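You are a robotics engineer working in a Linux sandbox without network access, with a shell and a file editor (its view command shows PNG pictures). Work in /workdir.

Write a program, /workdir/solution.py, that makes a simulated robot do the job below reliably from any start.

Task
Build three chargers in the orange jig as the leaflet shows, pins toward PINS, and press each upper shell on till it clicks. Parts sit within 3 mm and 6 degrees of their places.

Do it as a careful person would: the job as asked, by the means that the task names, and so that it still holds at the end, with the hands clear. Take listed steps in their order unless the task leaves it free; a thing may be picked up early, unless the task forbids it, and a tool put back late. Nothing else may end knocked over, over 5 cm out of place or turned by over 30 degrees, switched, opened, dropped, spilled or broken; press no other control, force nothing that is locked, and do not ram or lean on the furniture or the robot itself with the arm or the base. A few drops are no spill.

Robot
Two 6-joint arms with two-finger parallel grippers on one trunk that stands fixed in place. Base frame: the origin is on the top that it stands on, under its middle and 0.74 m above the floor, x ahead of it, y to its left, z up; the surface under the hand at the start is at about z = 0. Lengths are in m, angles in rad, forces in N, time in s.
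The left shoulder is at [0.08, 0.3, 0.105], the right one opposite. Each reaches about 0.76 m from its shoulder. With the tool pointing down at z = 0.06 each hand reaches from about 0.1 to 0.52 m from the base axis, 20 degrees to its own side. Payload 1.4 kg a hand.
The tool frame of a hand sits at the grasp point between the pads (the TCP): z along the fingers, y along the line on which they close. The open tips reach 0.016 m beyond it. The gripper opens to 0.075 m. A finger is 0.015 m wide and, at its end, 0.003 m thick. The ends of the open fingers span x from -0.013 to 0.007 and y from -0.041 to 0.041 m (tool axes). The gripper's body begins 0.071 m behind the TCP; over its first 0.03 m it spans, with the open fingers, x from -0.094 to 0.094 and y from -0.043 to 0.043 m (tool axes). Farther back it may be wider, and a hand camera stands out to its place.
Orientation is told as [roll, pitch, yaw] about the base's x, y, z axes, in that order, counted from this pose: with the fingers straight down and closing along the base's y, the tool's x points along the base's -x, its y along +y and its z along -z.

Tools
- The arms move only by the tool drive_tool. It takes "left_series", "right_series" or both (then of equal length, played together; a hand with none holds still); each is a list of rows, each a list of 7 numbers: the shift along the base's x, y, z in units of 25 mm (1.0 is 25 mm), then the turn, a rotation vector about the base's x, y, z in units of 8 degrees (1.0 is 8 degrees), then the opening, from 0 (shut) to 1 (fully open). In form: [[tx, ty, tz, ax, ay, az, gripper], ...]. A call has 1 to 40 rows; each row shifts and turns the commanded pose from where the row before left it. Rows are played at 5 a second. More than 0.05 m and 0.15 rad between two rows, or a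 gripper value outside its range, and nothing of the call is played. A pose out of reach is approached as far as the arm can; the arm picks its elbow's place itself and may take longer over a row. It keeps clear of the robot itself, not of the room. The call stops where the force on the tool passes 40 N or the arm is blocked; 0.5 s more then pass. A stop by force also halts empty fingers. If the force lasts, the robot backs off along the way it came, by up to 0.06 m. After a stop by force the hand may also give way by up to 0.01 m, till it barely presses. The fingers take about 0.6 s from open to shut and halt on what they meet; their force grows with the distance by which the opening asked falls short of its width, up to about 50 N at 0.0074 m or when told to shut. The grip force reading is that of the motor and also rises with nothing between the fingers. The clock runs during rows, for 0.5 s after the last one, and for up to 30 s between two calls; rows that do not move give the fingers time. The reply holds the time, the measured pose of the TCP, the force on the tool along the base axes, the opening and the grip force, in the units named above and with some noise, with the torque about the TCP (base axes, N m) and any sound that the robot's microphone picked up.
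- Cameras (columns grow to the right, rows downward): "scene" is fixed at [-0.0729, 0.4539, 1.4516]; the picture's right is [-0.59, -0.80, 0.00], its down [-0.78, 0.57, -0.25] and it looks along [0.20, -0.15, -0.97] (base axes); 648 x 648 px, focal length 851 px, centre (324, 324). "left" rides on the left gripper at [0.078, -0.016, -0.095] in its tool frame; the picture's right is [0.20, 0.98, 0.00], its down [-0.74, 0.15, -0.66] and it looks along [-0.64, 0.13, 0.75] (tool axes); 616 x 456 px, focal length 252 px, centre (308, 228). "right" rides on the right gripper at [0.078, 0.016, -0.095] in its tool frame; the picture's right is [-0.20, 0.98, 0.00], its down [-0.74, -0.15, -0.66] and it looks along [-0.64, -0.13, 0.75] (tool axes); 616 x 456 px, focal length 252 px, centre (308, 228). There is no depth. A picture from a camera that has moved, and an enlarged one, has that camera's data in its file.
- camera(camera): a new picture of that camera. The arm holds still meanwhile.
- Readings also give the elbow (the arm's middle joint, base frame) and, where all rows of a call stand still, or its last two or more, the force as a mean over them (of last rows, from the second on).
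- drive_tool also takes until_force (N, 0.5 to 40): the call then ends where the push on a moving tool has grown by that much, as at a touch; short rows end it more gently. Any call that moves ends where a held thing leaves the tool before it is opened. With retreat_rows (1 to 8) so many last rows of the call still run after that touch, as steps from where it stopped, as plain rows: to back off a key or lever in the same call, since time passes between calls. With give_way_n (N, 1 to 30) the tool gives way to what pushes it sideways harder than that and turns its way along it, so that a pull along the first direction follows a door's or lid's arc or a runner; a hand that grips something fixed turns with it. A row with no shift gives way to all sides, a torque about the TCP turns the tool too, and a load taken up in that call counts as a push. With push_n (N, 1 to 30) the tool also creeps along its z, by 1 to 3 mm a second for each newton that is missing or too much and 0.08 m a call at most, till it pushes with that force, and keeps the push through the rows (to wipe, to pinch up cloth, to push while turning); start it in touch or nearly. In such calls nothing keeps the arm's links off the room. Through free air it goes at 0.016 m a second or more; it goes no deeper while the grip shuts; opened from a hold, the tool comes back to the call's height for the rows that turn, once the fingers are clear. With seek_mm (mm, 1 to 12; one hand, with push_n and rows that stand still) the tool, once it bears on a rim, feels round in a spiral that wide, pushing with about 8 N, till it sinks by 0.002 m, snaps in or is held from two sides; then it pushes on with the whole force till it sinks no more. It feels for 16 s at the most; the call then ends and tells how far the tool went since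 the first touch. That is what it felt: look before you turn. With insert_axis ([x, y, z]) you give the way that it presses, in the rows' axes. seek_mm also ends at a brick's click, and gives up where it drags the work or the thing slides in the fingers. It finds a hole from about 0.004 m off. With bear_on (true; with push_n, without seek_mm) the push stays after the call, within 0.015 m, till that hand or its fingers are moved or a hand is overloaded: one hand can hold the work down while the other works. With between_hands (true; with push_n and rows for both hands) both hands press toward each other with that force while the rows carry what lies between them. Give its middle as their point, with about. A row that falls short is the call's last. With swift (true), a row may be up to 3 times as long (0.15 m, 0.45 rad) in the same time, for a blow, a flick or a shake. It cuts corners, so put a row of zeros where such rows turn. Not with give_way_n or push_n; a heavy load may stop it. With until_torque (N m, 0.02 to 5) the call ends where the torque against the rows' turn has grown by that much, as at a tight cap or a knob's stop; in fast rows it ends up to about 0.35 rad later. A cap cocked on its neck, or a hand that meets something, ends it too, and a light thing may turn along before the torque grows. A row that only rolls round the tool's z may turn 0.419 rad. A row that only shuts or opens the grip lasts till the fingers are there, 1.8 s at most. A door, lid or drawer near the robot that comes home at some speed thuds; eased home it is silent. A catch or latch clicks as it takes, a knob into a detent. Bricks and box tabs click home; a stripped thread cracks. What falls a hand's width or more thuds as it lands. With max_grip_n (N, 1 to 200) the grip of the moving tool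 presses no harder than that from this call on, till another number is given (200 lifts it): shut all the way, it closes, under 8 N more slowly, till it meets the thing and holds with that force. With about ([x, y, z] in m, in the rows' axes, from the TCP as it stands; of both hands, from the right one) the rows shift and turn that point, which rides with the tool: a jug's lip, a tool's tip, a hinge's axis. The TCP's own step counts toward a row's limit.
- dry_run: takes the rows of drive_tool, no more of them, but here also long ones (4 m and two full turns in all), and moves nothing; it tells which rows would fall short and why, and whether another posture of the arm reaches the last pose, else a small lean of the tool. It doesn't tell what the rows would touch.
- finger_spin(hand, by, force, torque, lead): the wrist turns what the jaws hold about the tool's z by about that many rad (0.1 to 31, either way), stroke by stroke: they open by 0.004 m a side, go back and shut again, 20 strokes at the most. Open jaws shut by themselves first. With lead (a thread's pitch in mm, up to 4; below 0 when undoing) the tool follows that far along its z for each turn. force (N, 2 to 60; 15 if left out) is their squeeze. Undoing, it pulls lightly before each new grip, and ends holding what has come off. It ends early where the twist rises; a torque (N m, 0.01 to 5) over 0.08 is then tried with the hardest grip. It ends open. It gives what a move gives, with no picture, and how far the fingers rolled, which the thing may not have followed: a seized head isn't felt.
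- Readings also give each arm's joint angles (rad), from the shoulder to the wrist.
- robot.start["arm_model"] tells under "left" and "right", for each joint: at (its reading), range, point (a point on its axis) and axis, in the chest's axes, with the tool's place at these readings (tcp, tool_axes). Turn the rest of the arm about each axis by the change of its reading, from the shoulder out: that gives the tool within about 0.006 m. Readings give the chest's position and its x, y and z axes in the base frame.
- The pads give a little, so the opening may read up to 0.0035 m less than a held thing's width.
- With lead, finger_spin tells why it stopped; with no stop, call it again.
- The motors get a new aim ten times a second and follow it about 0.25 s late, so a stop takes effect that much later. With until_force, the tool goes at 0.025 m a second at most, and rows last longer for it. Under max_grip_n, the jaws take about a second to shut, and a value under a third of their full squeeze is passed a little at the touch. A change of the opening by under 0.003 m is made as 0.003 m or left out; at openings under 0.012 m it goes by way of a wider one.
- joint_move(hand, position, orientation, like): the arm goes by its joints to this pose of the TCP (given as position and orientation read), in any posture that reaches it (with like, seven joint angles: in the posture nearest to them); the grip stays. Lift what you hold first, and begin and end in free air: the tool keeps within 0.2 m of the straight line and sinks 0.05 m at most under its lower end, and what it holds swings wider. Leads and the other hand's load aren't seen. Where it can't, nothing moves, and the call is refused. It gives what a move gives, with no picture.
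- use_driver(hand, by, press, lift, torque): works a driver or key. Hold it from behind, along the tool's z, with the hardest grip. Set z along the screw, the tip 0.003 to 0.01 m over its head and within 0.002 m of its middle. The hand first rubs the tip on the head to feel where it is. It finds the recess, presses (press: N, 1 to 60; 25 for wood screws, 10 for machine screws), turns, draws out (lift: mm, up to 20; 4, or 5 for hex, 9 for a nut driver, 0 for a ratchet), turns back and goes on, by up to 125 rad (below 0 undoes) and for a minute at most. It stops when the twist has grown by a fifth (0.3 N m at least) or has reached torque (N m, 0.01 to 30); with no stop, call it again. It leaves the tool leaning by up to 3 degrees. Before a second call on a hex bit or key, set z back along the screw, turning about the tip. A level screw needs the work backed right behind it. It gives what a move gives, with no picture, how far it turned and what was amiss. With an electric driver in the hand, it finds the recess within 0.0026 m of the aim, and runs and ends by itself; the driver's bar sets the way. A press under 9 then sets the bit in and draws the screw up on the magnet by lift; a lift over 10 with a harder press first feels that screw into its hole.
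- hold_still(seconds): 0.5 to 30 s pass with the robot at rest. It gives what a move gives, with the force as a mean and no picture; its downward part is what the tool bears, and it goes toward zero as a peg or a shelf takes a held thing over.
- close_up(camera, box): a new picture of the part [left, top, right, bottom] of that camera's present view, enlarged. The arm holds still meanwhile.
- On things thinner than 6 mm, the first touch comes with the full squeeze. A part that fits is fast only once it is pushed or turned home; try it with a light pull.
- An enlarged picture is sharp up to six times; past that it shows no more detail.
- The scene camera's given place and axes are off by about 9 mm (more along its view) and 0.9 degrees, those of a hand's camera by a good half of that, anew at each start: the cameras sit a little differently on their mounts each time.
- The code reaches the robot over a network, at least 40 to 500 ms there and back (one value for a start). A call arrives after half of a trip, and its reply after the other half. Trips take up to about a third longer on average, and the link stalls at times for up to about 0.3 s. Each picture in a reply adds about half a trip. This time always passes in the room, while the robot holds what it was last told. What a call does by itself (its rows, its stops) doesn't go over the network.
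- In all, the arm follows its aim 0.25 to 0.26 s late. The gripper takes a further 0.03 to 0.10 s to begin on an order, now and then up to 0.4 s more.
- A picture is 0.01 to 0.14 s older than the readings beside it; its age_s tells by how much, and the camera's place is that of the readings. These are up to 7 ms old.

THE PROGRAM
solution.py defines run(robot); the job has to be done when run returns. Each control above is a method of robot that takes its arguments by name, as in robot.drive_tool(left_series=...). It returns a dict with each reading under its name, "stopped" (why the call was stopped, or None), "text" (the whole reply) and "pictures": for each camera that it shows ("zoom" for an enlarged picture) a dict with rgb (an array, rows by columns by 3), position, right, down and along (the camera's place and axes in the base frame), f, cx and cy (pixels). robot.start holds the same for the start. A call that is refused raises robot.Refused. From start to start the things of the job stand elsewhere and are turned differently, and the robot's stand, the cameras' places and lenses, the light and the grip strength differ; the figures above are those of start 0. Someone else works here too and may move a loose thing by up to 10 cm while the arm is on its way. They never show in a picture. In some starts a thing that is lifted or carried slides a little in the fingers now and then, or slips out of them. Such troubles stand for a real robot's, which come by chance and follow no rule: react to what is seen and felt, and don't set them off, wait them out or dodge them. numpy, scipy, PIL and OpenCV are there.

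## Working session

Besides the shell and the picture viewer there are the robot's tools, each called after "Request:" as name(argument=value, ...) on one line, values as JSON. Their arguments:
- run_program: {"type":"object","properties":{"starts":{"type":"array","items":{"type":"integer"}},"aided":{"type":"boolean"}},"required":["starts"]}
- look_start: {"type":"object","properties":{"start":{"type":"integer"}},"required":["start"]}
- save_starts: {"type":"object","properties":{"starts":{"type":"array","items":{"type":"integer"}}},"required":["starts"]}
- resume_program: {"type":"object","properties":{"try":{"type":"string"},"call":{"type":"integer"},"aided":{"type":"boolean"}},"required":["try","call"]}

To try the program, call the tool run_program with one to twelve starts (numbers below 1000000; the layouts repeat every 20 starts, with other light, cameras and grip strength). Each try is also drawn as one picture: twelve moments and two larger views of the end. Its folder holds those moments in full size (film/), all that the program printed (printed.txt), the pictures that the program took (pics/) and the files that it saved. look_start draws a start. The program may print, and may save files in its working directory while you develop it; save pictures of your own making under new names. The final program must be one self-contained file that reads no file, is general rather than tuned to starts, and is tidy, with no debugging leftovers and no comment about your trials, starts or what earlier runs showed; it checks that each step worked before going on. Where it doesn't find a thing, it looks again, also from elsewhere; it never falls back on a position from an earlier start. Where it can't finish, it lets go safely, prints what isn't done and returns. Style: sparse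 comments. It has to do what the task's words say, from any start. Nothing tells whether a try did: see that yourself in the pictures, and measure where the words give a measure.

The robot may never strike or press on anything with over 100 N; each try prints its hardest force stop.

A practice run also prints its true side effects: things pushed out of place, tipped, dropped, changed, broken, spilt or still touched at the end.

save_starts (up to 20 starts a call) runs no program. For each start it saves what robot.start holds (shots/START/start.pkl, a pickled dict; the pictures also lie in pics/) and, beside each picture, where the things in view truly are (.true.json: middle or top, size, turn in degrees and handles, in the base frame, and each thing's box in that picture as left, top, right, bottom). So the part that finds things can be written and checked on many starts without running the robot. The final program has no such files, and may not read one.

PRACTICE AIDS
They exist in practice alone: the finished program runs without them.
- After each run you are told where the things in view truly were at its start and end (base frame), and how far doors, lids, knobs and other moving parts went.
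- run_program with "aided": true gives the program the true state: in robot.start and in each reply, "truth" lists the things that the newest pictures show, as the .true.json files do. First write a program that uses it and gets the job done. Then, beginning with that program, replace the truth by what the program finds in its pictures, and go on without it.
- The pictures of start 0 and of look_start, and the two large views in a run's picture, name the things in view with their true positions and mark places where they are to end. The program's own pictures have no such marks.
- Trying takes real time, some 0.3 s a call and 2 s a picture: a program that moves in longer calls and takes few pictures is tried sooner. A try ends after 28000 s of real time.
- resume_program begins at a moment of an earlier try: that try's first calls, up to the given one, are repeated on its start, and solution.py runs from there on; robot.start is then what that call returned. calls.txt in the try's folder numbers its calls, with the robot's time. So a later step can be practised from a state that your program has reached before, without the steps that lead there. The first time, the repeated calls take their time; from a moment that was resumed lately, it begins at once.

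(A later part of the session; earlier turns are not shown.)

View /workdir/tmp/sc2.png

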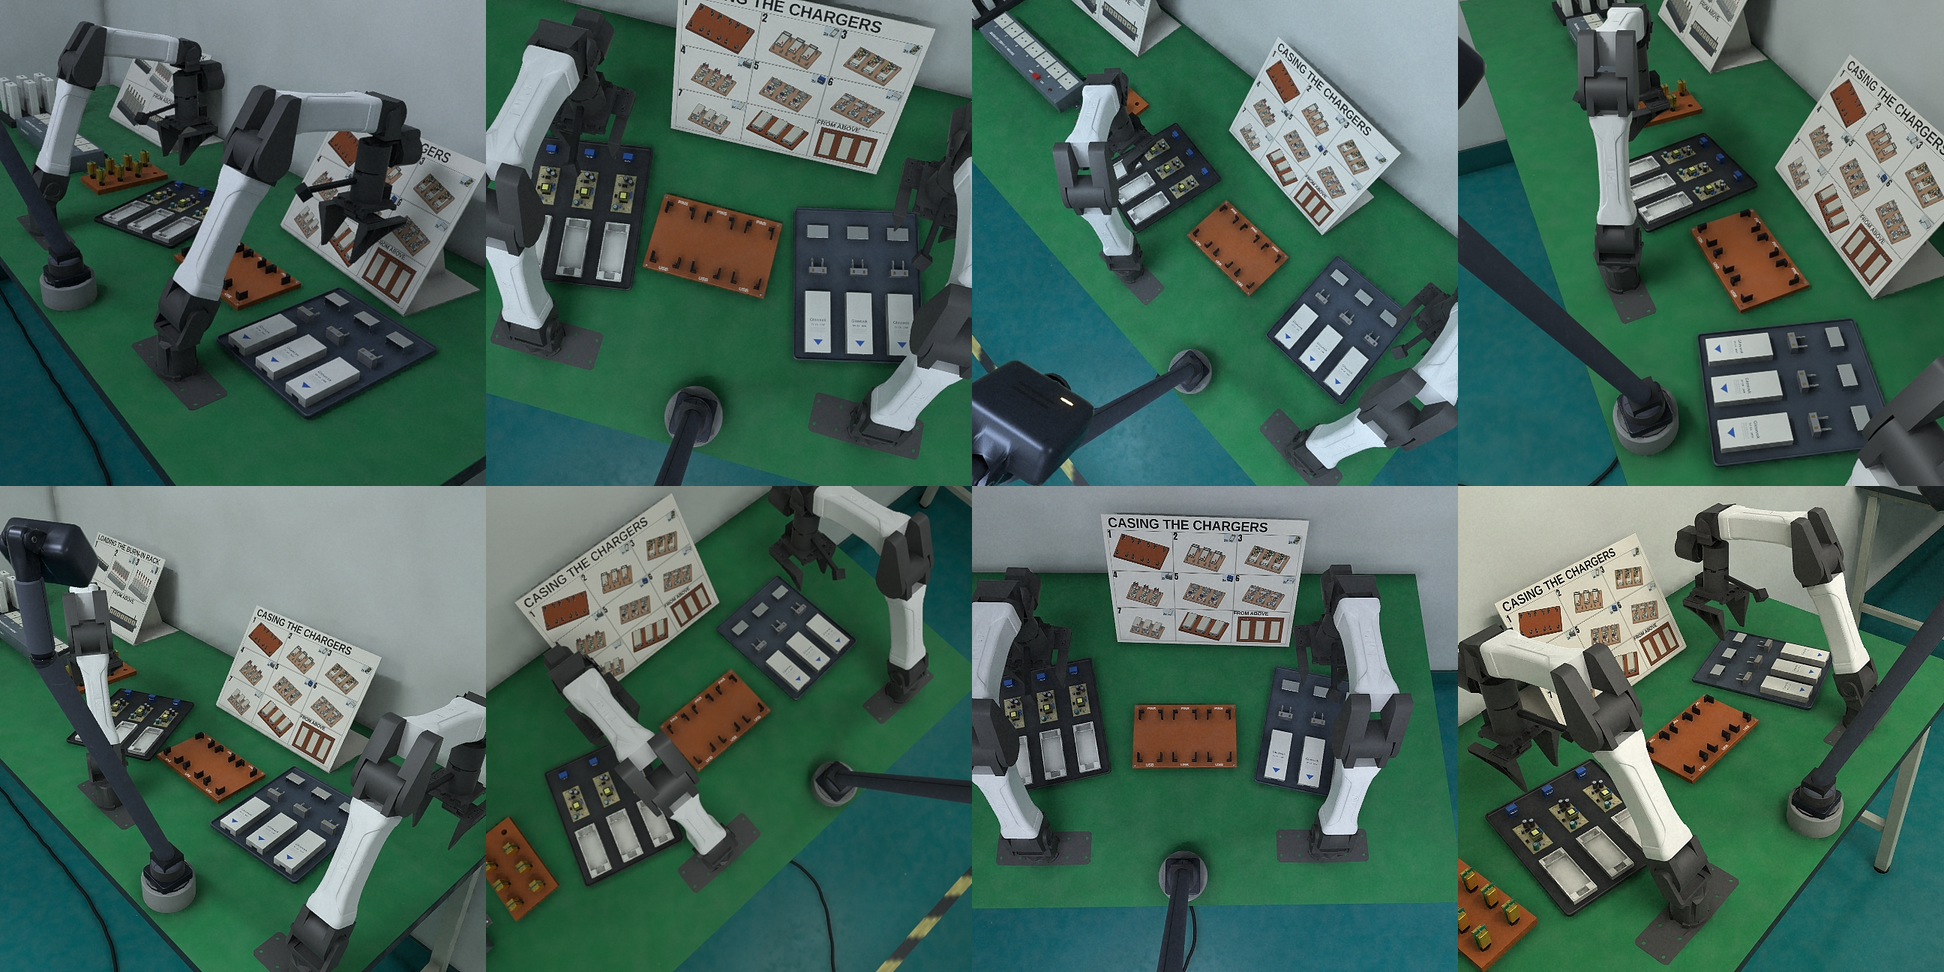

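Request:
run_program(starts=[9], aided=true)

```text
start 9: the program ran to its end; ended at 4 s after 10 calls; force stops 0; side effects: none; picture: runs/003_start9/film.png
truly, at the start (base frame, m): lower shell middle [0.247, 0.296, 0.009], turned -102.0 degrees; charger board middle [0.362, 0.271, 0.013], turned -102.0 degrees; pin block middle [0.327, -0.168, 0.014], turned -73.0 degrees; port block middle [0.432, 0.257, 0.014], turned -102.0 degrees; heat shield middle [0.39, -0.149, 0.013], turned -73.0 degrees; lower shell middle [0.263, 0.37, 0.009], turned -102.0 degrees; charger board middle [0.378, 0.346, 0.013], turned -102.0 degrees; pin block middle [0.35, -0.241, 0.014], turned -73.0 degrees; port block middle [0.447, 0.331, 0.014], turned -102.0 degrees; heat shield middle [0.412, -0.221, 0.013], turned -73.0 degrees; lower shell middle [0.278, 0.444, 0.009], turned -102.0 degrees; charger board middle [0.394, 0.42, 0.013], turned -102.0 degrees; pin block middle [0.372, -0.313, 0.014], turned -73.0 degrees; port block middle [0.463, 0.406, 0.014], turned -102.0 degrees; heat shield middle [0.435, -0.294, 0.013], turned -73.0 degrees; upper shell middle [0.228, -0.199, 0.013], turned -73.0 degrees
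truly, at the end (base frame, m): lower shell middle [0.247, 0.296, 0.009], turned -102.0 degrees; charger board middle [0.362, 0.271, 0.013], turned -102.0 degrees; pin block middle [0.327, -0.168, 0.014], turned -73.0 degrees; port block middle [0.432, 0.257, 0.014], turned -102.0 degrees; heat shield middle [0.39, -0.149, 0.013], turned -73.0 degrees; lower shell middle [0.263, 0.37, 0.009], turned -102.0 degrees; charger board middle [0.378, 0.346, 0.013], turned -102.0 degrees; pin block middle [0.35, -0.241, 0.014], turned -73.0 degrees; port block middle [0.447, 0.331, 0.014], turned -102.0 degrees; heat shield middle [0.412, -0.221, 0.013], turned -73.0 degrees; lower shell middle [0.278, 0.444, 0.009], turned -102.0 degrees; charger board middle [0.394, 0.42, 0.013], turned -102.0 degrees; pin block middle [0.372, -0.313, 0.014], turned -73.0 degrees; port block middle [0.463, 0.406, 0.014], turned -102.0 degrees; heat shield middle [0.435, -0.294, 0.013], turned -73.0 degrees; upper shell middle [0.228, -0.199, 0.013], turned -73.0 degrees
w': -102.0, 'tilt': 0, 'foot_top_z': [0.004, 0.014]}, {'name': 'charger board', 'centre': [0.378, 0.346, 0.013], 'size': [0.04, 0.076, 0.018], 'yaw': -102.0, 'tilt': 0, 'foot_top_z': [0.004, 0.022]}, {'name': 'pin block', 'centre': [0.35, -0.241, 0.014], 'size': [0.032, 0.031, 0.02], 'yaw': -73.0, 'tilt': 0, 'foot_top_z': [0.004, 0.024]}, {'name': 'port block', 'centre': [0.447, 0.331, 0.014], 'size': [0.018, 0.014, 0.02], 'yaw': -102.0, 'tilt': 0, 'foot_top_z': [0.004, 0.024]}, {'name': 'heat shield', 'centre': [0.412, -0.221, 0.013], 'size': [0.04, 0.024, 0.017], 'yaw': -73.0, 'tilt': 0, 'foot_top_z': [0.004, 0.021]}, {'name': 'lower shell', 'centre': [0.278, 0.444, 0.009], 'size': [0.046, 0.111, 0.01], 'yaw': -102.0, 'tilt':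 0, 'foot_top_z': [0.004, 0.014]}, {'name': 'charger board', 'centre': [0.394, 0.42, 0.013], 'size': [0.04, 0.076, 0.018], 'yaw': -102.0, 'tilt': 0, 'foot_top_z': [0.004, 0.022]}, {'name': 'pin block', 'centre': [0.372, -0.313, 0.014], 'size': [0.032, 0.031, 0.02], 'yaw': -73.0, 'tilt': 0, 'foot_top_z': [0.004, 0.024]}, {'name': 'port block', 'centre': [0.463, 0.406, 0.014], 'size': [0.018, 0.014, 0.02], 'yaw': -102.0, 'tilt': 0, 'foot_top_z': [0.004, 0.024]}, {'name': 'heat shield', 'centre': [0.435, -0.294, 0.013], 'size': [0.04, 0.024, 0.017], 'yaw': -73.0, 'tilt': 0, 'foot_top_z': [0.004, 0.021]}, {'name': 'upper shell', 'centre': [0.228, -0.199, 0.013], 'size': [0.046, 0.111, 0.017], 'yaw': -73.0, 'tilt': 0, 'foot_top_z': [0.004, 0.021]}]
2.23 times; it has an f, cx and cy of its own
{'position': array([-0.0344, -0.0063,  1.0376]), 'right': array([ 0.1065, -0.9943,  0.    ]), 'down': array([-0.9361, -0.1003, -0.3371]), 'along': array([ 0.3352,  0.0359, -0.9415]), 'f': 1373.9, 'cx': 210.0, 'cy': 724.0, 'age_s': 0.017} (648, 648, 3)
{'position': array([-0.0344, -0.0063,  1.0376]), 'right': array([ 0.1065, -0.9943,  0.    ]), 'down': array([-0.9361, -0.1003, -0.3371]), 'along': array([ 0.3352,  0.0359, -0.9415]), 'f': 4150.4, 'cx': -445.5, 'cy': 1120.5, 'age_s': 0.044} (648, 648, 3)
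['Refused', '__class__', '__delattr__', '__dict__', '__dir__', '__doc__', '__eq__', '__firstlineno__', '__format__', '__ge__', '__getattr__', '__getattribute__', '__getstate__', '__gt__', '__hash__', '__init__', '__init_subclass__', '__le__', '__lt__', '__module__', '__ne__', '__new__', '__reduce__', '__reduce_ex__', '__repr__', '__setattr__', '__sizeof__', '__static_attributes__', '__str__', '__subclasshook__', '__weakref__', '_answer', '_n', 'start']
```

```bash
cd /workdir; ls runs/003_start9 runs/003_start9/*/ | head -60; cat runs/003_start9/calls.txt; python3 -c "
import numpy as np
from PIL import Image
ims=[np.array(Image.open(f'runs/003_start9/p{i}.png'))[90:560] for i in range(9)]
Image.fromarray(np.vstack([np.hstack(ims[i*3:i*3+3]) for i in range(3)])).save('tmp/leaf.png')
"
```

```text
runs/003_start9:
calls.txt
film
film.png
p0.png
p1.png
p2.png
p3.png
p4.png
p5.png
p6.png
p7.png
p8.png
pics
printed.txt
solution.py
z0.png

runs/003_start9/film/:
00_0s.png
01_0s.png
02_0s.png
03_0s.png
04_0s.png
05_0s.png
06_4s.png
07_4s.png
08_4s.png
09_4s.png
10_4s.png
11_4s.png

runs/003_start9/pics/:
000_left.json
000_left.png
000_right.json
000_right.png
000_scene.json
000_scene.png
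001_zoom.json
001_zoom.png
002_zoom.json
002_zoom.png
003_zoom.json
003_zoom.png
004_zoom.json
004_zoom.png
005_zoom.json
005_zoom.png
006_zoom.json
006_zoom.png
007_zoom.json
007_zoom.png
008_zoom.json
008_zoom.png
009_zoom.json
009_zoom.png
010_zoom.json
010_zoom.png
1 0.1 s close_up
2 0.5 s close_up
3 0.9 s close_up
4 1.3 s close_up
5 1.7 s close_up
6 2.1 s close_up
7 2.5 s close_up
8 3.0 s close_up
9 3.4 s close_up
10 3.8 s close_up
```

View /workdir/tmp/leaf.png

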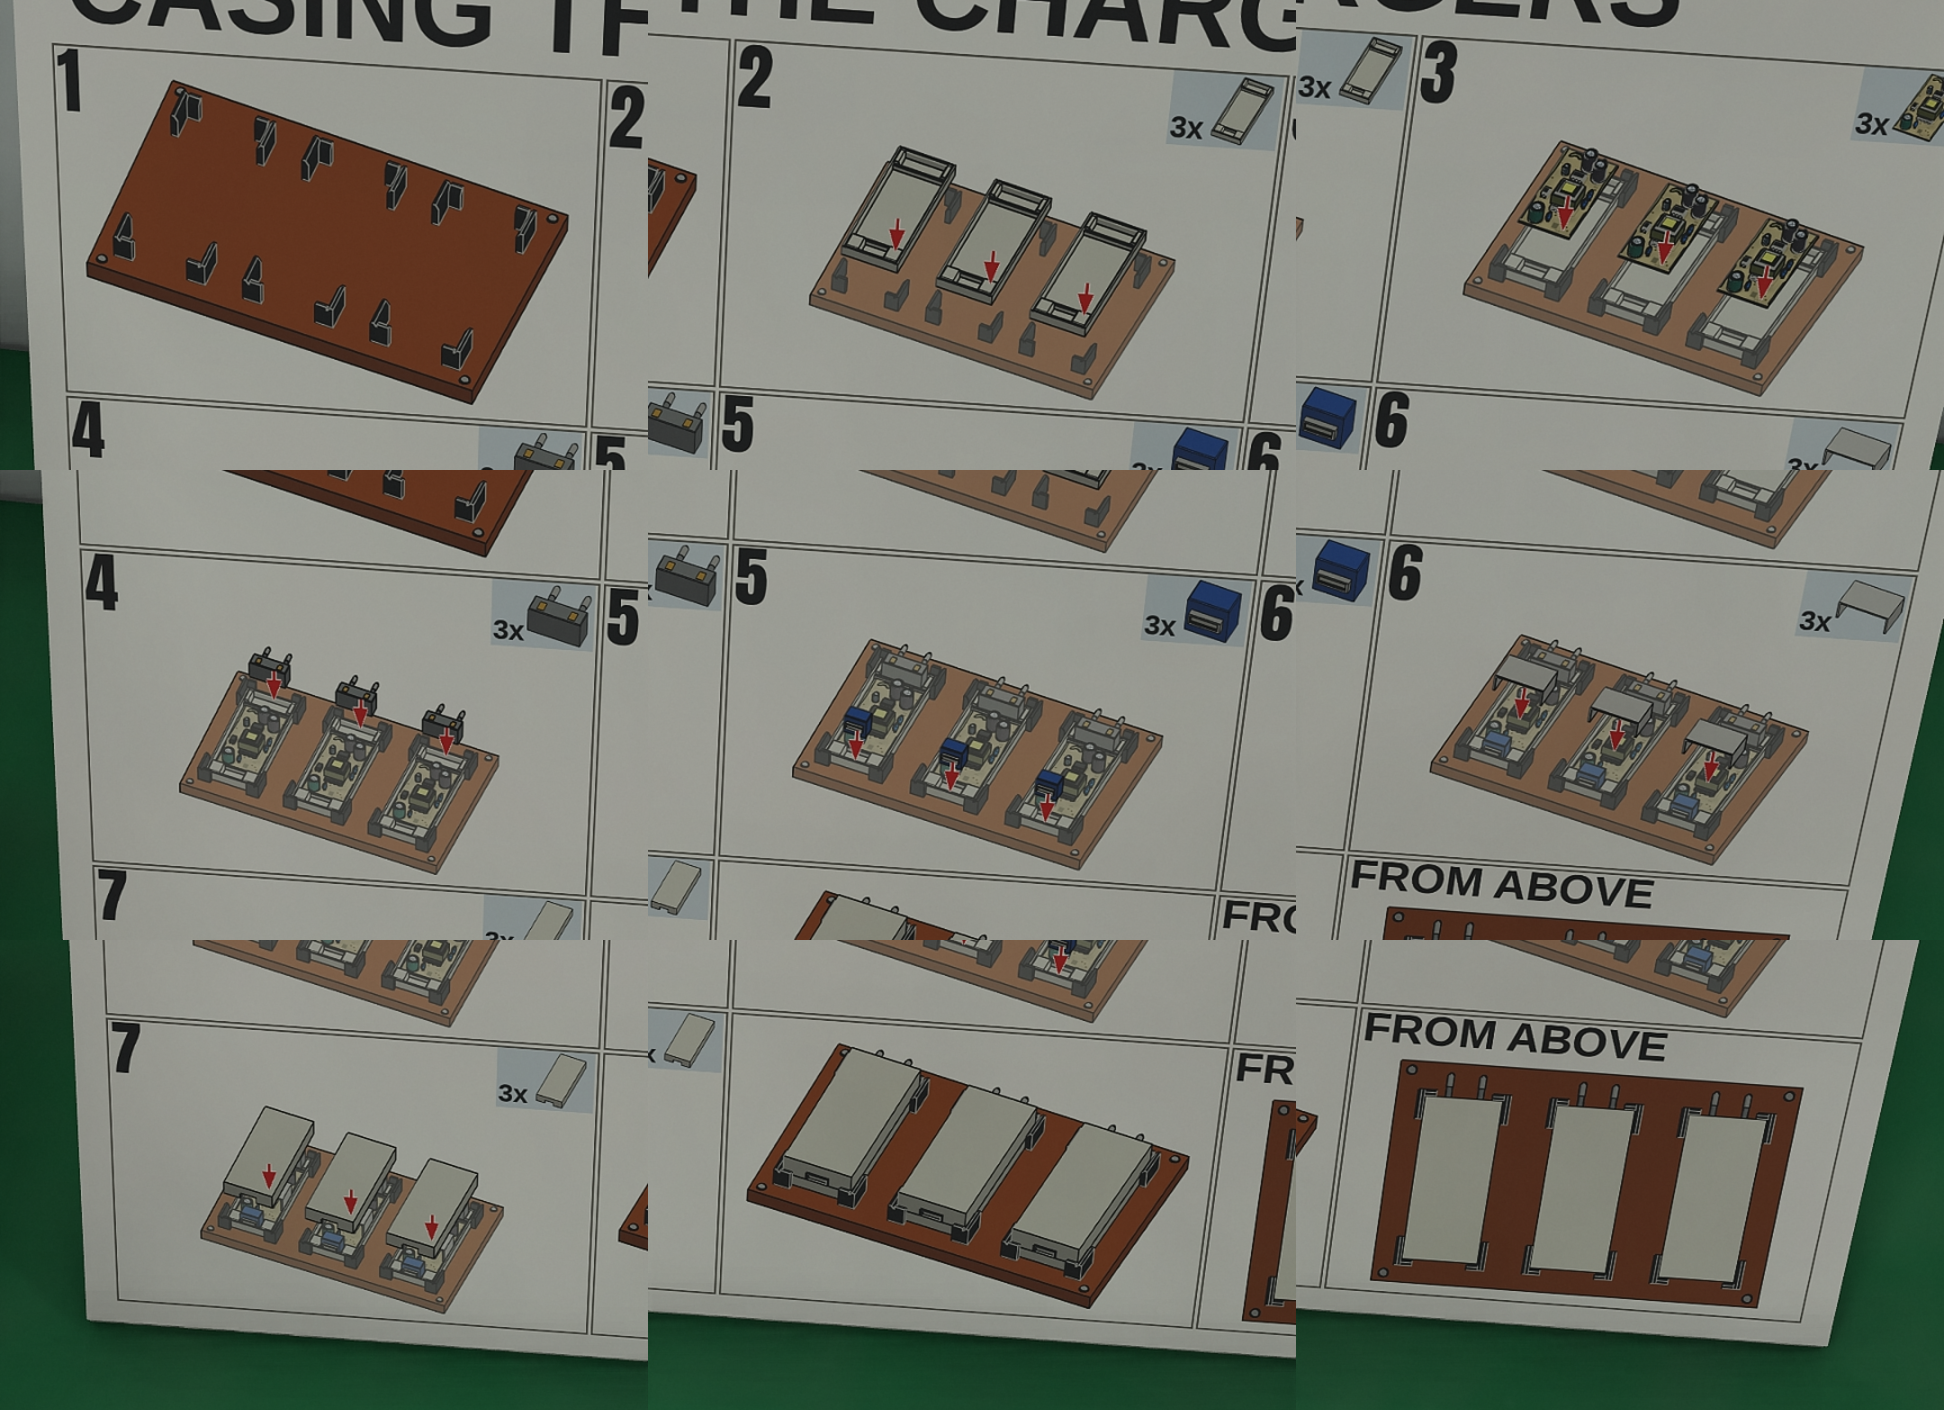

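```bash
cd /workdir; cat > solution.py <<'EOF'
import numpy as np, time, pickle
from PIL import Image
from scipy.spatial.transform import Rotation as Rot
np.set_printoptions(precision=4,suppress=True,linewidth=150)
def run(robot):
    def show(r,h='left'):
        print('  t',r['time_s'],r[h+'_position'],r[h+'_orientation'],r[h+'_force'],r[h+'_width'],r['stopped'],list(r['pictures'].keys()) if 'pictures' in r else None)
    r=robot.start; show(r)
    t=time.time()
    r=robot.drive_tool(left_series=[[0,0,0,0,0,0,1]]); show(r); print(r['text']); print(time.time()-t)
    for i in range(3):
        r=robot.drive_tool(left_series=[[0,0,0,0,0,0,1]]); show(r)
    print('x')
    r=robot.drive_tool(left_series=[[-1,0,0,0,0,0,1]]*2); show(r)
    t=time.time()
    r=robot.hold_still(seconds=1); show(r); print(time.time()-t)
    for ax in range(3):
        print('axis',ax)
        for d in [1,1,1,1,1,1,-1,-1,-1,-1,-1,-1]:
            row=[0,0,0,0,0,0,1]; row[ax]=d*0.06
            r=robot.drive_tool(left_series=[row]); show(r)
    t=time.time()
    r=robot.camera(camera='left'); print(time.time()-t, r['text'])
    t=time.time()
    r=robot.close_up(camera='left',box=[200,50,400,250]); print(time.time()-t, r['text'], r['pictures']['zoom']['rgb'].shape)
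    r=robot.close_up(camera='left',box=[200,50,400,150]); print(time.time()-t, r['text'], r['pictures']['zoom']['rgb'].shape)
    print(robot.dry_run(left_series=[[4,0,0,0,0,0,1],[4,0,0,0,0,0,1],[4,0,0,0,0,0,1],[4,0,0,0,0,0,1]]))
EOF
```

```text
(no output)
```

Request:
run_program(starts=[9])

```text
start 9: the program ran to its end; ended at 37 s after 46 calls; force stops 0; side effects: none; picture: runs/004_start9/film.png
truly, at the start (base frame, m): lower shell middle [0.247, 0.296, 0.009], turned -102.0 degrees; charger board middle [0.362, 0.271, 0.013], turned -102.0 degrees; pin block middle [0.327, -0.168, 0.014], turned -73.0 degrees; port block middle [0.432, 0.257, 0.014], turned -102.0 degrees; heat shield middle [0.39, -0.149, 0.013], turned -73.0 degrees; lower shell middle [0.263, 0.37, 0.009], turned -102.0 degrees; charger board middle [0.378, 0.346, 0.013], turned -102.0 degrees; pin block middle [0.35, -0.241, 0.014], turned -73.0 degrees; port block middle [0.447, 0.331, 0.014], turned -102.0 degrees; heat shield middle [0.412, -0.221, 0.013], turned -73.0 degrees; lower shell middle [0.278, 0.444, 0.009], turned -102.0 degrees; charger board middle [0.394, 0.42, 0.013], turned -102.0 degrees; pin block middle [0.372, -0.313, 0.014], turned -73.0 degrees; port block middle [0.463, 0.406, 0.014], turned -102.0 degrees; heat shield middle [0.435, -0.294, 0.013], turned -73.0 degrees; upper shell middle [0.228, -0.199, 0.013], turned -73.0 degrees
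truly, at the end (base frame, m): lower shell middle [0.247, 0.296, 0.009], turned -102.0 degrees; charger board middle [0.362, 0.271, 0.013], turned -102.0 degrees; pin block middle [0.327, -0.168, 0.014], turned -73.0 degrees; port block middle [0.432, 0.257, 0.014], turned -102.0 degrees; heat shield middle [0.39, -0.149, 0.013], turned -73.0 degrees; lower shell middle [0.263, 0.37, 0.009], turned -102.0 degrees; charger board middle [0.378, 0.346, 0.013], turned -102.0 degrees; pin block middle [0.35, -0.241, 0.014], turned -73.0 degrees; port block middle [0.447, 0.331, 0.014], turned -102.0 degrees; heat shield middle [0.412, -0.221, 0.013], turned -73.0 degrees; lower shell middle [0.278, 0.444, 0.009], turned -102.0 degrees; charger board middle [0.394, 0.42, 0.013], turned -102.0 degrees; pin block middle [0.372, -0.313, 0.014], turned -73.0 degrees; heat shield middle [0.435, -0.294, 0.013], turned -73.0 degrees; upper shell middle [0.228, -0.199, 0.013], turned -73.0 degrees; upper shell middle [0.25, -0.271, 0.013], turned -73.0 degrees
2, 0.2999, 0.1137] [-0.005, 0.026, 0.004] [4.1, -1.2, 1.0] 0.0749 None []
  t 19.6 [0.3468, 0.3008, 0.1138] [-0.005, 0.026, 0.004] [4.1, -0.9, 1.0] 0.0749 None []
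  t 20.4 [0.3468, 0.3026, 0.1135] [-0.005, 0.026, 0.004] [3.6, 0.4, 0.0] 0.0749 None []
  t 21.2 [0.3467, 0.3038, 0.1136] [-0.005, 0.026, 0.004] [2.5, -0.9, 0.4] 0.0749 None []
  t 22.1 [0.3467, 0.3037, 0.1136] [-0.005, 0.026, 0.004] [3.0, -0.7, 1.0] 0.0749 None []
  t 22.9 [0.3468, 0.3029, 0.1135] [-0.005, 0.026, 0.002] [3.0, -0.2, 0.7] 0.0749 None []
  t 23.8 [0.3468, 0.3019, 0.1135] [-0.005, 0.026, 0.0] [2.0, 0.6, -0.9] 0.0749 None []
  t 24.6 [0.3473, 0.3004, 0.1136] [-0.005, 0.024, 0.0] [3.5, 1.3, 1.5] 0.0749 None []
  t 25.5 [0.347, 0.2985, 0.1136] [-0.005, 0.026, -0.002] [1.6, 1.8, 0.8] 0.0749 None []
  t 26.3 [0.3471, 0.2978, 0.1136] [-0.005, 0.026, 0.0] [1.5, 0.5, 0.0] 0.0749 None []
axis 2
  t 27.1 [0.3469, 0.2978, 0.1137] [-0.005, 0.026, 0.0] [0.9, 0.0, -0.7] 0.0749 None []
  t 28.0 [0.3467, 0.2977, 0.1153] [-0.005, 0.028, 0.0] [-0.9, 0.3, -2.1] 0.0749 None []
  t 28.9 [0.3471, 0.2978, 0.1166] [-0.005, 0.026, 0.0] [-1.3, 0.6, -1.8] 0.0749 None []
  t 29.7 [0.3464, 0.2976, 0.1178] [-0.005, 0.028, 0.0] [-0.1, 0.8, -1.3] 0.0749 None []
  t 30.6 [0.3469, 0.2975, 0.1193] [-0.005, 0.026, 0.0] [0.8, 0.7, -1.3] 0.0749 None []
  t 31.5 [0.3472, 0.2977, 0.1211] [-0.005, 0.026, 0.0] [-0.3, 0.2, -1.9] 0.0749 None []
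  t 32.3 [0.3475, 0.2977, 0.121] [-0.005, 0.024, 0.0] [2.4, 1.1, 0.7] 0.0749 None []
  t 33.2 [0.3476, 0.2977, 0.1209] [-0.005, 0.024, 0.0] [2.5, -0.1, 0.7] 0.0749 None []
  t 34.0 [0.3475, 0.2976, 0.1194] [-0.005, 0.024, -0.002] [3.5, 1.0, 2.8] 0.0749 None []
  t 34.9 [0.3467, 0.2976, 0.1176] [-0.005, 0.027, -0.002] [2.9, 1.2, 1.5] 0.0749 None []
  t 35.7 [0.3471, 0.2975, 0.1164] [-0.005, 0.025, -0.002] [3.2, 0.1, 1.8] 0.0749 None []
  t 36.5 [0.3473, 0.2977, 0.1151] [-0.005, 0.025, -0.002] [2.6, 0.1, 1.6] 0.0749 None []
1.338151216506958 taken
0.8843355178833008 2.28 times; it has an f, cx and cy of its own (456, 616, 3)
1.7978918552398682 3.08 times; it has an f, cx and cy of its own (456, 616, 3)
{'stopped': None, 'text': 'left hand would fall short: row 2, 3, 4 (row 2: joint 4 at its end (1 is at the shoulder); short by 0.096 m and 0.0 rad; no clear posture reaches the last pose from here)', 'left hand would fall short': 'row 2, 3, 4 (row 2: joint 4 at its end (1 is at the shoulder); short by 0.096 m and 0.0 rad; no clear posture reaches the last pose from here)', 'pictures': {}}
```

```bash
cd /workdir; cat runs/004*/printed.txt | cut -c1-900
```

```text
  t 0.0 [0.3969, 0.2967, 0.1154] [-0.005, 0.018, 0.002] [-0.4, -0.9, -0.8] 0.0749 None ['scene', 'right', 'left']
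  t 0.8 [0.3969, 0.2965, 0.1154] [-0.005, 0.018, 0.002] [-0.1, 0.4, -0.3] 0.0749 None []
time_s: 0.8
left_position: [0.3969, 0.2965, 0.1154]
left_orientation: [-0.005, 0.018, 0.002]
left_force: [-0.1, 0.4, -0.3]
left_mean force: [0.4, -0.04, -0.02]
left_torque: [0.01, -0.02, 0.02]
left_width: 0.0749
left_gripper_force: 0.1
left_joint angles: [0.007, 0.442, 0.0, 1.325, 1.393, 1.566, 0.009]
left_elbow: [0.193, 0.299, 0.344]
right_position: [0.3973, -0.2962, 0.1208]
right_orientation: [0.009, 0.028, 0.018]
right_force: [0.8, 0.3, 0.0]
right_mean force: [0.06, -0.18, -0.33]
right_torque: [0.01, 0.02, 0.02]
right_width: 0.0749
right_gripper_force: 0.1
right_joint angles: [0.009, 0.457, 0.0, 1.283, 1.429, 1.564, -0.009]
right_elbow: [0.197, -0.2991, 0.342]
left joints allow a turn about the tool's z of: [2.094, -2.094]
chest position: [-0.0, -0.0001, 0.1051]
chest axes: [[1.0, 0.0, 0.0], [0.0, 1.0, 0.0], [0.0, 0.0, 1.0]]
0.6738009452819824
  t 1.6 [0.3969, 0.2965, 0.1154] [-0.005, 0.018, 0.002] [0.1, 0.6, 1.1] 0.0749 None []
  t 2.5 [0.3969, 0.2965, 0.1154] [-0.005, 0.018, 0.002] [-0.6, -0.9, 0.3] 0.0749 None []
  t 3.3 [0.3969, 0.2965, 0.1154] [-0.005, 0.018, 0.002] [-0.7, 0.0, 0.2] 0.0749 None []
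x
  t 4.4 [0.3478, 0.2959, 0.1149] [-0.005, 0.025, 0.0] [4.2, -1.6, 1.3] 0.0749 None []
  t 6.0 [0.3476, 0.2959, 0.1148] [-0.005, 0.025, 0.0] [3.6, -0.1, 1.8] 0.0749 None []
0.8718664646148682
axis 0
  t 6.8 [0.3475, 0.2962, 0.1148] [-0.005, 0.025, 0.0] [0.3, 0.5, 0.3] 0.0749 None []
  t 7.7 [0.3478, 0.2962, 0.115] [-0.005, 0.025, 0.0] [-3.1, -0.5, -2.4] 0.0749 None []
  t 8.6 [0.3479, 0.2962, 0.1151] [-0.005, 0.025, 0.0] [-2.9, 0.2, -1.2] 0.0749 None []
  t 9.4 [0.3511, 0.2965, 0.1167] [-0.005, 0.015, 0.002] [-4.0, -0.8, -1.9] 0.0749 None []
  t 10.2 [0.3525, 0.2965, 0.1161] [-0.005, 0.015, 0.002] [-3.9, 1.0, -1.0] 0.0749 None []
  t 11.1 [0.3542, 0.2965, 0.1158] [-0.005, 0.015, 0.002] [-6.4, -0.4, -2.9] 0.0749 None []
  t 11.9 [0.3543, 0.2964, 0.1159] [-0.005, 0.014, 0.002] [-0.9, 0.6, -0.5] 0.0749 None []
  t 12.7 [0.3543, 0.2963, 0.116] [-0.005, 0.014, 0.002] [1.0, -0.6, -0.2] 0.0749 None []
  t 13.6 [0.3541, 0.2961, 0.1158] [-0.005, 0.015, 0.0] [2.9, -0.5, 1.4] 0.0749 None []
  t 14.4 [0.3514, 0.2964, 0.1136] [-0.005, 0.026, 0.002] [3.8, 0.1, 0.8] 0.0749 None []
  t 15.3 [0.3488, 0.2965, 0.1132] [-0.005, 0.028, 0.002] [4.5, 0.0, 1.2] 0.0749 None []
  t 16.1 [0.3474, 0.2962, 0.1142] [-0.005, 0.026, 0.0] [3.3, -0.3, 1.7] 0.0749 None []
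axis 1
  t 17.0 [0.3476, 0.297, 0.1142] [-0.005, 0.026, 0.004] [1.6, -0.7, 1.0] 0.0749 None []
  t 17.9 [0.3474, 0.298, 0.1141] [-0.005, 0.026, 0.004] [2.6, -0.3, -0.5] 0.0749 None []
  t 18.7 [0.3472, 0.2999, 0.1137] [-0.005, 0.026, 0.004] [4.1, -1.2, 1.0] 0.0749 None []
  t 19.6 [0.3468, 0.3008, 0.1138] [-0.005, 0.026, 0.004] [4.1, -0.9, 1.0] 0.0749 None []
  t 20.4 [0.3468, 0.3026, 0.1135] [-0.005, 0.026, 0.004] [3.6, 0.4, 0.0] 0.0749 None []
  t 21.2 [0.3467, 0.3038, 0.1136] [-0.005, 0.026, 0.004] [2.5, -0.9, 0.4] 0.0749 None []
  t 22.1 [0.3467, 0.3037, 0.1136] [-0.005, 0.026, 0.004] [3.0, -0.7, 1.0] 0.0749 None []
  t 22.9 [0.3468, 0.3029, 0.1135] [-0.005, 0.026, 0.002] [3.0, -0.2, 0.7] 0.0749 None []
  t 23.8 [0.3468, 0.3019, 0.1135] [-0.005, 0.026, 0.0] [2.0, 0.6, -0.9] 0.0749 None []
  t 24.6 [0.3473, 0.3004, 0.1136] [-0.005, 0.024, 0.0] [3.5, 1.3, 1.5] 0.0749 None []
  t 25.5 [0.347, 0.2985, 0.1136] [-0.005, 0.026, -0.002] [1.6, 1.8, 0.8] 0.0749 None []
  t 26.3 [0.3471, 0.2978, 0.1136] [-0.005, 0.026, 0.0] [1.5, 0.5, 0.0] 0.0749 None []
axis 2
  t 27.1 [0.3469, 0.2978, 0.1137] [-0.005, 0.026, 0.0] [0.9, 0.0, -0.7] 0.0749 None []
  t 28.0 [0.3467, 0.2977, 0.1153] [-0.005, 0.028, 0.0] [-0.9, 0.3, -2.1] 0.0749 None []
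  t 28.9 [0.3471, 0.2978, 0.1166] [-0.005, 0.026, 0.0] [-1.3, 0.6, -1.8] 0.0749 None []
  t 29.7 [0.3464, 0.2976, 0.1178] [-0.005, 0.028, 0.0] [-0.1, 0.8, -1.3] 0.0749 None []
  t 30.6 [0.3469, 0.2975, 0.1193] [-0.005, 0.026, 0.0] [0.8, 0.7, -1.3] 0.0749 None []
  t 31.5 [0.3472, 0.2977, 0.1211] [-0.005, 0.026, 0.0] [-0.3, 0.2, -1.9] 0.0749 None []
  t 32.3 [0.3475, 0.2977, 0.121] [-0.005, 0.024, 0.0] [2.4, 1.1, 0.7] 0.0749 None []
  t 33.2 [0.3476, 0.2977, 0.1209] [-0.005, 0.024, 0.0] [2.5, -0.1, 0.7] 0.0749 None []
  t 34.0 [0.3475, 0.2976, 0.1194] [-0.005, 0.024, -0.002] [3.5, 1.0, 2.8] 0.0749 None []
  t 34.9 [0.3467, 0.2976, 0.1176] [-0.005, 0.027, -0.002] [2.9, 1.2, 1.5] 0.0749 None []
  t 35.7 [0.3471, 0.2975, 0.1164] [-0.005, 0.025, -0.002] [3.2, 0.1, 1.8] 0.0749 None []
  t 36.5 [0.3473, 0.2977, 0.1151] [-0.005, 0.025, -0.002] [2.6, 0.1, 1.6] 0.0749 None []
1.338151216506958 taken
0.8843355178833008 2.28 times; it has an f, cx and cy of its own (456, 616, 3)
1.7978918552398682 3.08 times; it has an f, cx and cy of its own (456, 616, 3)
{'stopped': None, 'text': 'left hand would fall short: row 2, 3, 4 (row 2: joint 4 at its end (1 is at the shoulder); short by 0.096 m and 0.0 rad; no clear posture reaches the last pose from here)', 'left hand would fall short': 'row 2, 3, 4 (row 2: joint 4 at its end (1 is at the shoulder); short by 0.096 m and 0.0 rad; no clear posture reaches the last pose from here)', 'pictures': {}}
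```

```bash
cd /workdir; cat > probe_lib.py <<'EOF'
import numpy as np, time, pickle, json
from PIL import Image
from scipy.spatial.transform import Rotation as Rot
np.set_printoptions(precision=4,suppress=True,linewidth=170)
R0=np.diag([-1.,1,-1])
LOG=open('log.txt','w')
def log(*a): print(*a,file=LOG,flush=True)
class Arm:
    def __init__(s,robot,h):
        s.robot,s.h=robot,h; s.r=robot.start; s.g=1; s.n=0
        s.cp=s.p.copy(); s.cR=s.R
    @property
    def p(s): return np.array(s.r[s.h+'_position'])
    @property
    def R(s): return Rot.from_euler('xyz',s.r[s.h+'_orientation'])
    def go(s,p,rpy,g=None,step=0.035,extra=1,**kw):
        if g is not None: s.g=g
        R=Rot.from_euler('xyz',rpy); dp=np.array(p)-s.cp; dr=(R*s.cR.inv()).as_rotvec()
        n=int(max(1,np.ceil(np.linalg.norm(dp)/step),np.ceil(np.linalg.norm(dr)/0.12)))
        rows=[list(dp/n/0.025)+list(np.degrees(dr)/n/8)+[s.g]]*n+[[0]*6+[s.g]]*extra
        s.r=s.robot.drive_tool(**{s.h+'_series':[[float(v) for v in r] for r in rows]},**kw)
        s.cp=np.array(p,float); s.cR=R
        log(s.h,'go',np.array(p),np.array(rpy),'->',s.p,s.r[s.h+'_orientation'],s.r[s.h+'_force'],s.r[s.h+'_width'],s.r['stopped'])
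        return s.r
    def pic(s,name,at=None,z=None,box=None):
        if at is not None:
            c=s.cam(); d=np.array(at)-c[0]; v=c[1]@d; u=251.7*v[:2]/v[2]+[308,228]
            w,h=308/z,228/z
            u=np.clip(u,[w,h],[616-w,456-h])
            box=[u[0]-w,u[1]-h,u[0]+w,u[1]+h]
        if box is not None:
            r=s.robot.close_up(camera=s.h,box=[int(round(b)) for b in box]); p=r['pictures']['zoom']
        else:
            r=s.robot.camera(camera=s.h); p=r['pictures'][s.h]
        p=dict(p); p['reading']={k:v for k,v in s.r.items() if k not in('pictures','text')}; p['truth']=r.get('truth'); p['cmd']=(s.cp,s.cR.as_matrix())
        pickle.dump(p,open(name+'.pkl','wb')); Image.fromarray(p['rgb']).save(name+'.png'); return p
    def cam(s):
        k=1 if s.h=='left' else -1
        T=s.R.as_matrix()@R0
        A=np.array([[.2*k,.98,0],[-.74,.15*k,-.66],[-.64,.13*k,.75]])
        return s.p+T@[0.078,-.016*k,-.095], A@T.T
EOF
cat probe_lib.py > solution.py; cat >> solution.py <<'EOF'
def run(robot):
    L=Arm(robot,'left'); R=Arm(robot,'right')
    T=robot.start['truth']
    def th(n,i): return [t for t in T if t['name']==n][i]
    def views(A,name,c,yaw,z,h=0.05,yaws=(0,0.9,-0.9)):
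        for k,dy in enumerate(yaws):
            A.go([c[0],c[1],0.1],[0,0,yaw+dy]); A.go([c[0],c[1],h],[0,0,yaw+dy])
            A.pic(f'{name}_{k}_full'); A.pic(f'{name}_{k}_z',c,z)
    for n,z in [('lower shell',2),('charger board',2.5),('port block',6)]:
        t=th(n,0); views(L,n.split()[0],t['centre'],np.radians(t['yaw']+90),z)
    views(L,'jig',[0.29,0.06,0.01],0.0,2,h=0.06,yaws=(0,-0.9,-1.5))
    L.go([.3,.35,.12],[0,0,0])
    for n,z in [('upper shell',2),('pin block',5),('heat shield',5)]:
        t=th(n,0); views(R,n.split()[0],t['centre'],np.radians(t['yaw']+90),z,yaws=(0,1.2,-0.9))
    R.go([.3,-.35,.12],[0,0,0])
    for nm,c in [('jig',[0.29,0.06,0.01]),('lo',th('lower shell',0)['centre']),('bo',th('charger board',0)['centre']),('pin',th('pin block',0)['centre'])]:
        P=robot.start['pictures']['scene']; d=np.array(c)-P['position']; u=P['f']*np.array([d@P['right'],d@P['down']])/(d@P['along'])+324
        w=90 if nm=='jig' else 54
        r=robot.close_up(camera='scene',box=[int(u[0]-w),int(u[1]-w),int(u[0]+w),int(u[1]+w)]); p=r['pictures']['zoom']
        pickle.dump(p,open(f'scene_{nm}.pkl','wb')); Image.fromarray(p['rgb']).save(f'scene_{nm}.png')
EOF
```

```text
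(no output)
```

Request:
run_program(starts=[9], aided=true)

```text
start 9: the program ran to its end; ended at 111 s after 90 calls; force stops 0; side effects: none; picture: runs/005_start9/film.png
truly, at the start (base frame, m): lower shell middle [0.247, 0.296, 0.009], turned -102.0 degrees; charger board middle [0.362, 0.271, 0.013], turned -102.0 degrees; pin block middle [0.327, -0.168, 0.014], turned -73.0 degrees; port block middle [0.432, 0.257, 0.014], turned -102.0 degrees; heat shield middle [0.39, -0.149, 0.013], turned -73.0 degrees; lower shell middle [0.263, 0.37, 0.009], turned -102.0 degrees; charger board middle [0.378, 0.346, 0.013], turned -102.0 degrees; pin block middle [0.35, -0.241, 0.014], turned -73.0 degrees; port block middle [0.447, 0.331, 0.014], turned -102.0 degrees; heat shield middle [0.412, -0.221, 0.013], turned -73.0 degrees; lower shell middle [0.278, 0.444, 0.009], turned -102.0 degrees; charger board middle [0.394, 0.42, 0.013], turned -102.0 degrees; pin block middle [0.372, -0.313, 0.014], turned -73.0 degrees; port block middle [0.463, 0.406, 0.014], turned -102.0 degrees; heat shield middle [0.435, -0.294, 0.013], turned -73.0 degrees; upper shell middle [0.228, -0.199, 0.013], turned -73.0 degrees
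truly, at the end (base frame, m): lower shell middle [0.247, 0.296, 0.009], turned -102.0 degrees; charger board middle [0.362, 0.271, 0.013], turned -102.0 degrees; pin block middle [0.327, -0.168, 0.014], turned -73.0 degrees; port block middle [0.432, 0.257, 0.014], turned -102.0 degrees; heat shield middle [0.39, -0.149, 0.013], turned -73.0 degrees; lower shell middle [0.263, 0.37, 0.009], turned -102.0 degrees; charger board middle [0.378, 0.346, 0.013], turned -102.0 degrees; pin block middle [0.35, -0.241, 0.014], turned -73.0 degrees; port block middle [0.447, 0.331, 0.014], turned -102.0 degrees; heat shield middle [0.412, -0.221, 0.013], turned -73.0 degrees; lower shell middle [0.278, 0.444, 0.009], turned -102.0 degrees; charger board middle [0.394, 0.42, 0.013], turned -102.0 degrees; pin block middle [0.372, -0.313, 0.014], turned -73.0 degrees; heat shield middle [0.435, -0.294, 0.013], turned -73.0 degrees; upper shell middle [0.228, -0.199, 0.013], turned -73.0 degrees; upper shell middle [0.25, -0.271, 0.013], turned -73.0 degrees
```

```bash
cd /workdir; cat > mont.py <<'EOF'
import sys, numpy as np
from PIL import Image
def mont(files,cols,out,scale=1):
    ims=[Image.open(f).convert('RGB') if isinstance(f,str) else Image.fromarray(f) for f in files]
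    if scale!=1: ims=[i.resize((int(i.width*scale),int(i.height*scale)),Image.LANCZOS) for i in ims]
    w=max(i.width for i in ims); h=max(i.height for i in ims)
    M=Image.new('RGB',(w*cols,h*((len(ims)+cols-1)//cols)))
    for k,i in enumerate(ims): M.paste(i,(k%cols*w,k//cols*h))
    M.save(out)
if __name__=='__main__': mont(sys.argv[4:],int(sys.argv[2]),sys.argv[1],float(sys.argv[3]))
EOF
D=runs/005_start9; python3 mont.py tmp/a.png 3 1 $D/lower_?_z.png $D/charger_?_z.png $D/port_?_z.png;  python3 mont.py tmp/b.png 3 1 $D/upper_?_z.png $D/pin_?_z.png $D/heat_?_z.png; python3 mont.py tmp/c.png 3 1 $D/jig_?_full.png $D/jig_?_z.png; head -12 $D/log.txt
```

```text
left go [0.247 0.296 0.1  ] [ 0.      0.     -0.2094] -> [0.2475 0.2957 0.1001] [-0.007, 0.005, -0.201] [3.0, 0.0, 1.8] 0.0749 None
left go [0.247 0.296 0.05 ] [ 0.      0.     -0.2094] -> [0.2489 0.2944 0.0542] [0.0, -0.005, -0.207] [0.1, 1.2, 1.0] 0.0749 None
left go [0.247 0.296 0.1  ] [0.     0.     0.6906] -> [0.2459 0.2962 0.0965] [0.005, 0.009, 0.68] [-0.1, -0.7, -2.5] 0.0749 None
left go [0.247 0.296 0.05 ] [0.     0.     0.6906] -> [0.2474 0.2966 0.0514] [-0.003, -0.007, 0.683] [0.4, 0.4, 2.9] 0.0749 None
left go [0.247 0.296 0.1  ] [ 0.      0.     -1.1094] -> [0.2461 0.2961 0.0966] [-0.005, 0.002, -1.105] [0.6, 0.4, -1.9] 0.0749 None
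left go [0.247 0.296 0.05 ] [ 0.      0.     -1.1094] -> [0.248  0.2959 0.0517] [0.007, -0.007, -1.107] [1.5, -1.4, 1.2] 0.0749 None
left go [0.362 0.271 0.1  ] [ 0.      0.     -0.2094] -> [0.3607 0.2704 0.0989] [-0.002, -0.003, -0.22] [-3.6, 0.1, -1.4] 0.0749 None
left go [0.362 0.271 0.05 ] [ 0.      0.     -0.2094] -> [0.3623 0.2707 0.053 ] [-0.002, -0.01, -0.218] [0.3, -1.1, 1.4] 0.0749 None
left go [0.362 0.271 0.1  ] [0.     0.     0.6906] -> [0.3605 0.2703 0.0926] [0.005, 0.009, 0.684] [0.7, -0.6, -0.8] 0.0749 None
left go [0.362 0.271 0.05 ] [0.     0.     0.6906] -> [0.3636 0.2703 0.0515] [-0.011, -0.01, 0.684] [0.2, 0.5, 1.8] 0.0749 None
left go [0.362 0.271 0.1  ] [ 0.      0.     -1.1094] -> [0.3644 0.2715 0.0957] [0.0, -0.002, -1.105] [3.0, 0.2, 0.4] 0.0749 None
left go [0.362 0.271 0.05 ] [ 0.      0.     -1.1094] -> [0.3642 0.2701 0.0519] [0.009, -0.007, -1.108] [1.0, -0.1, 1.2] 0.0749 None
```

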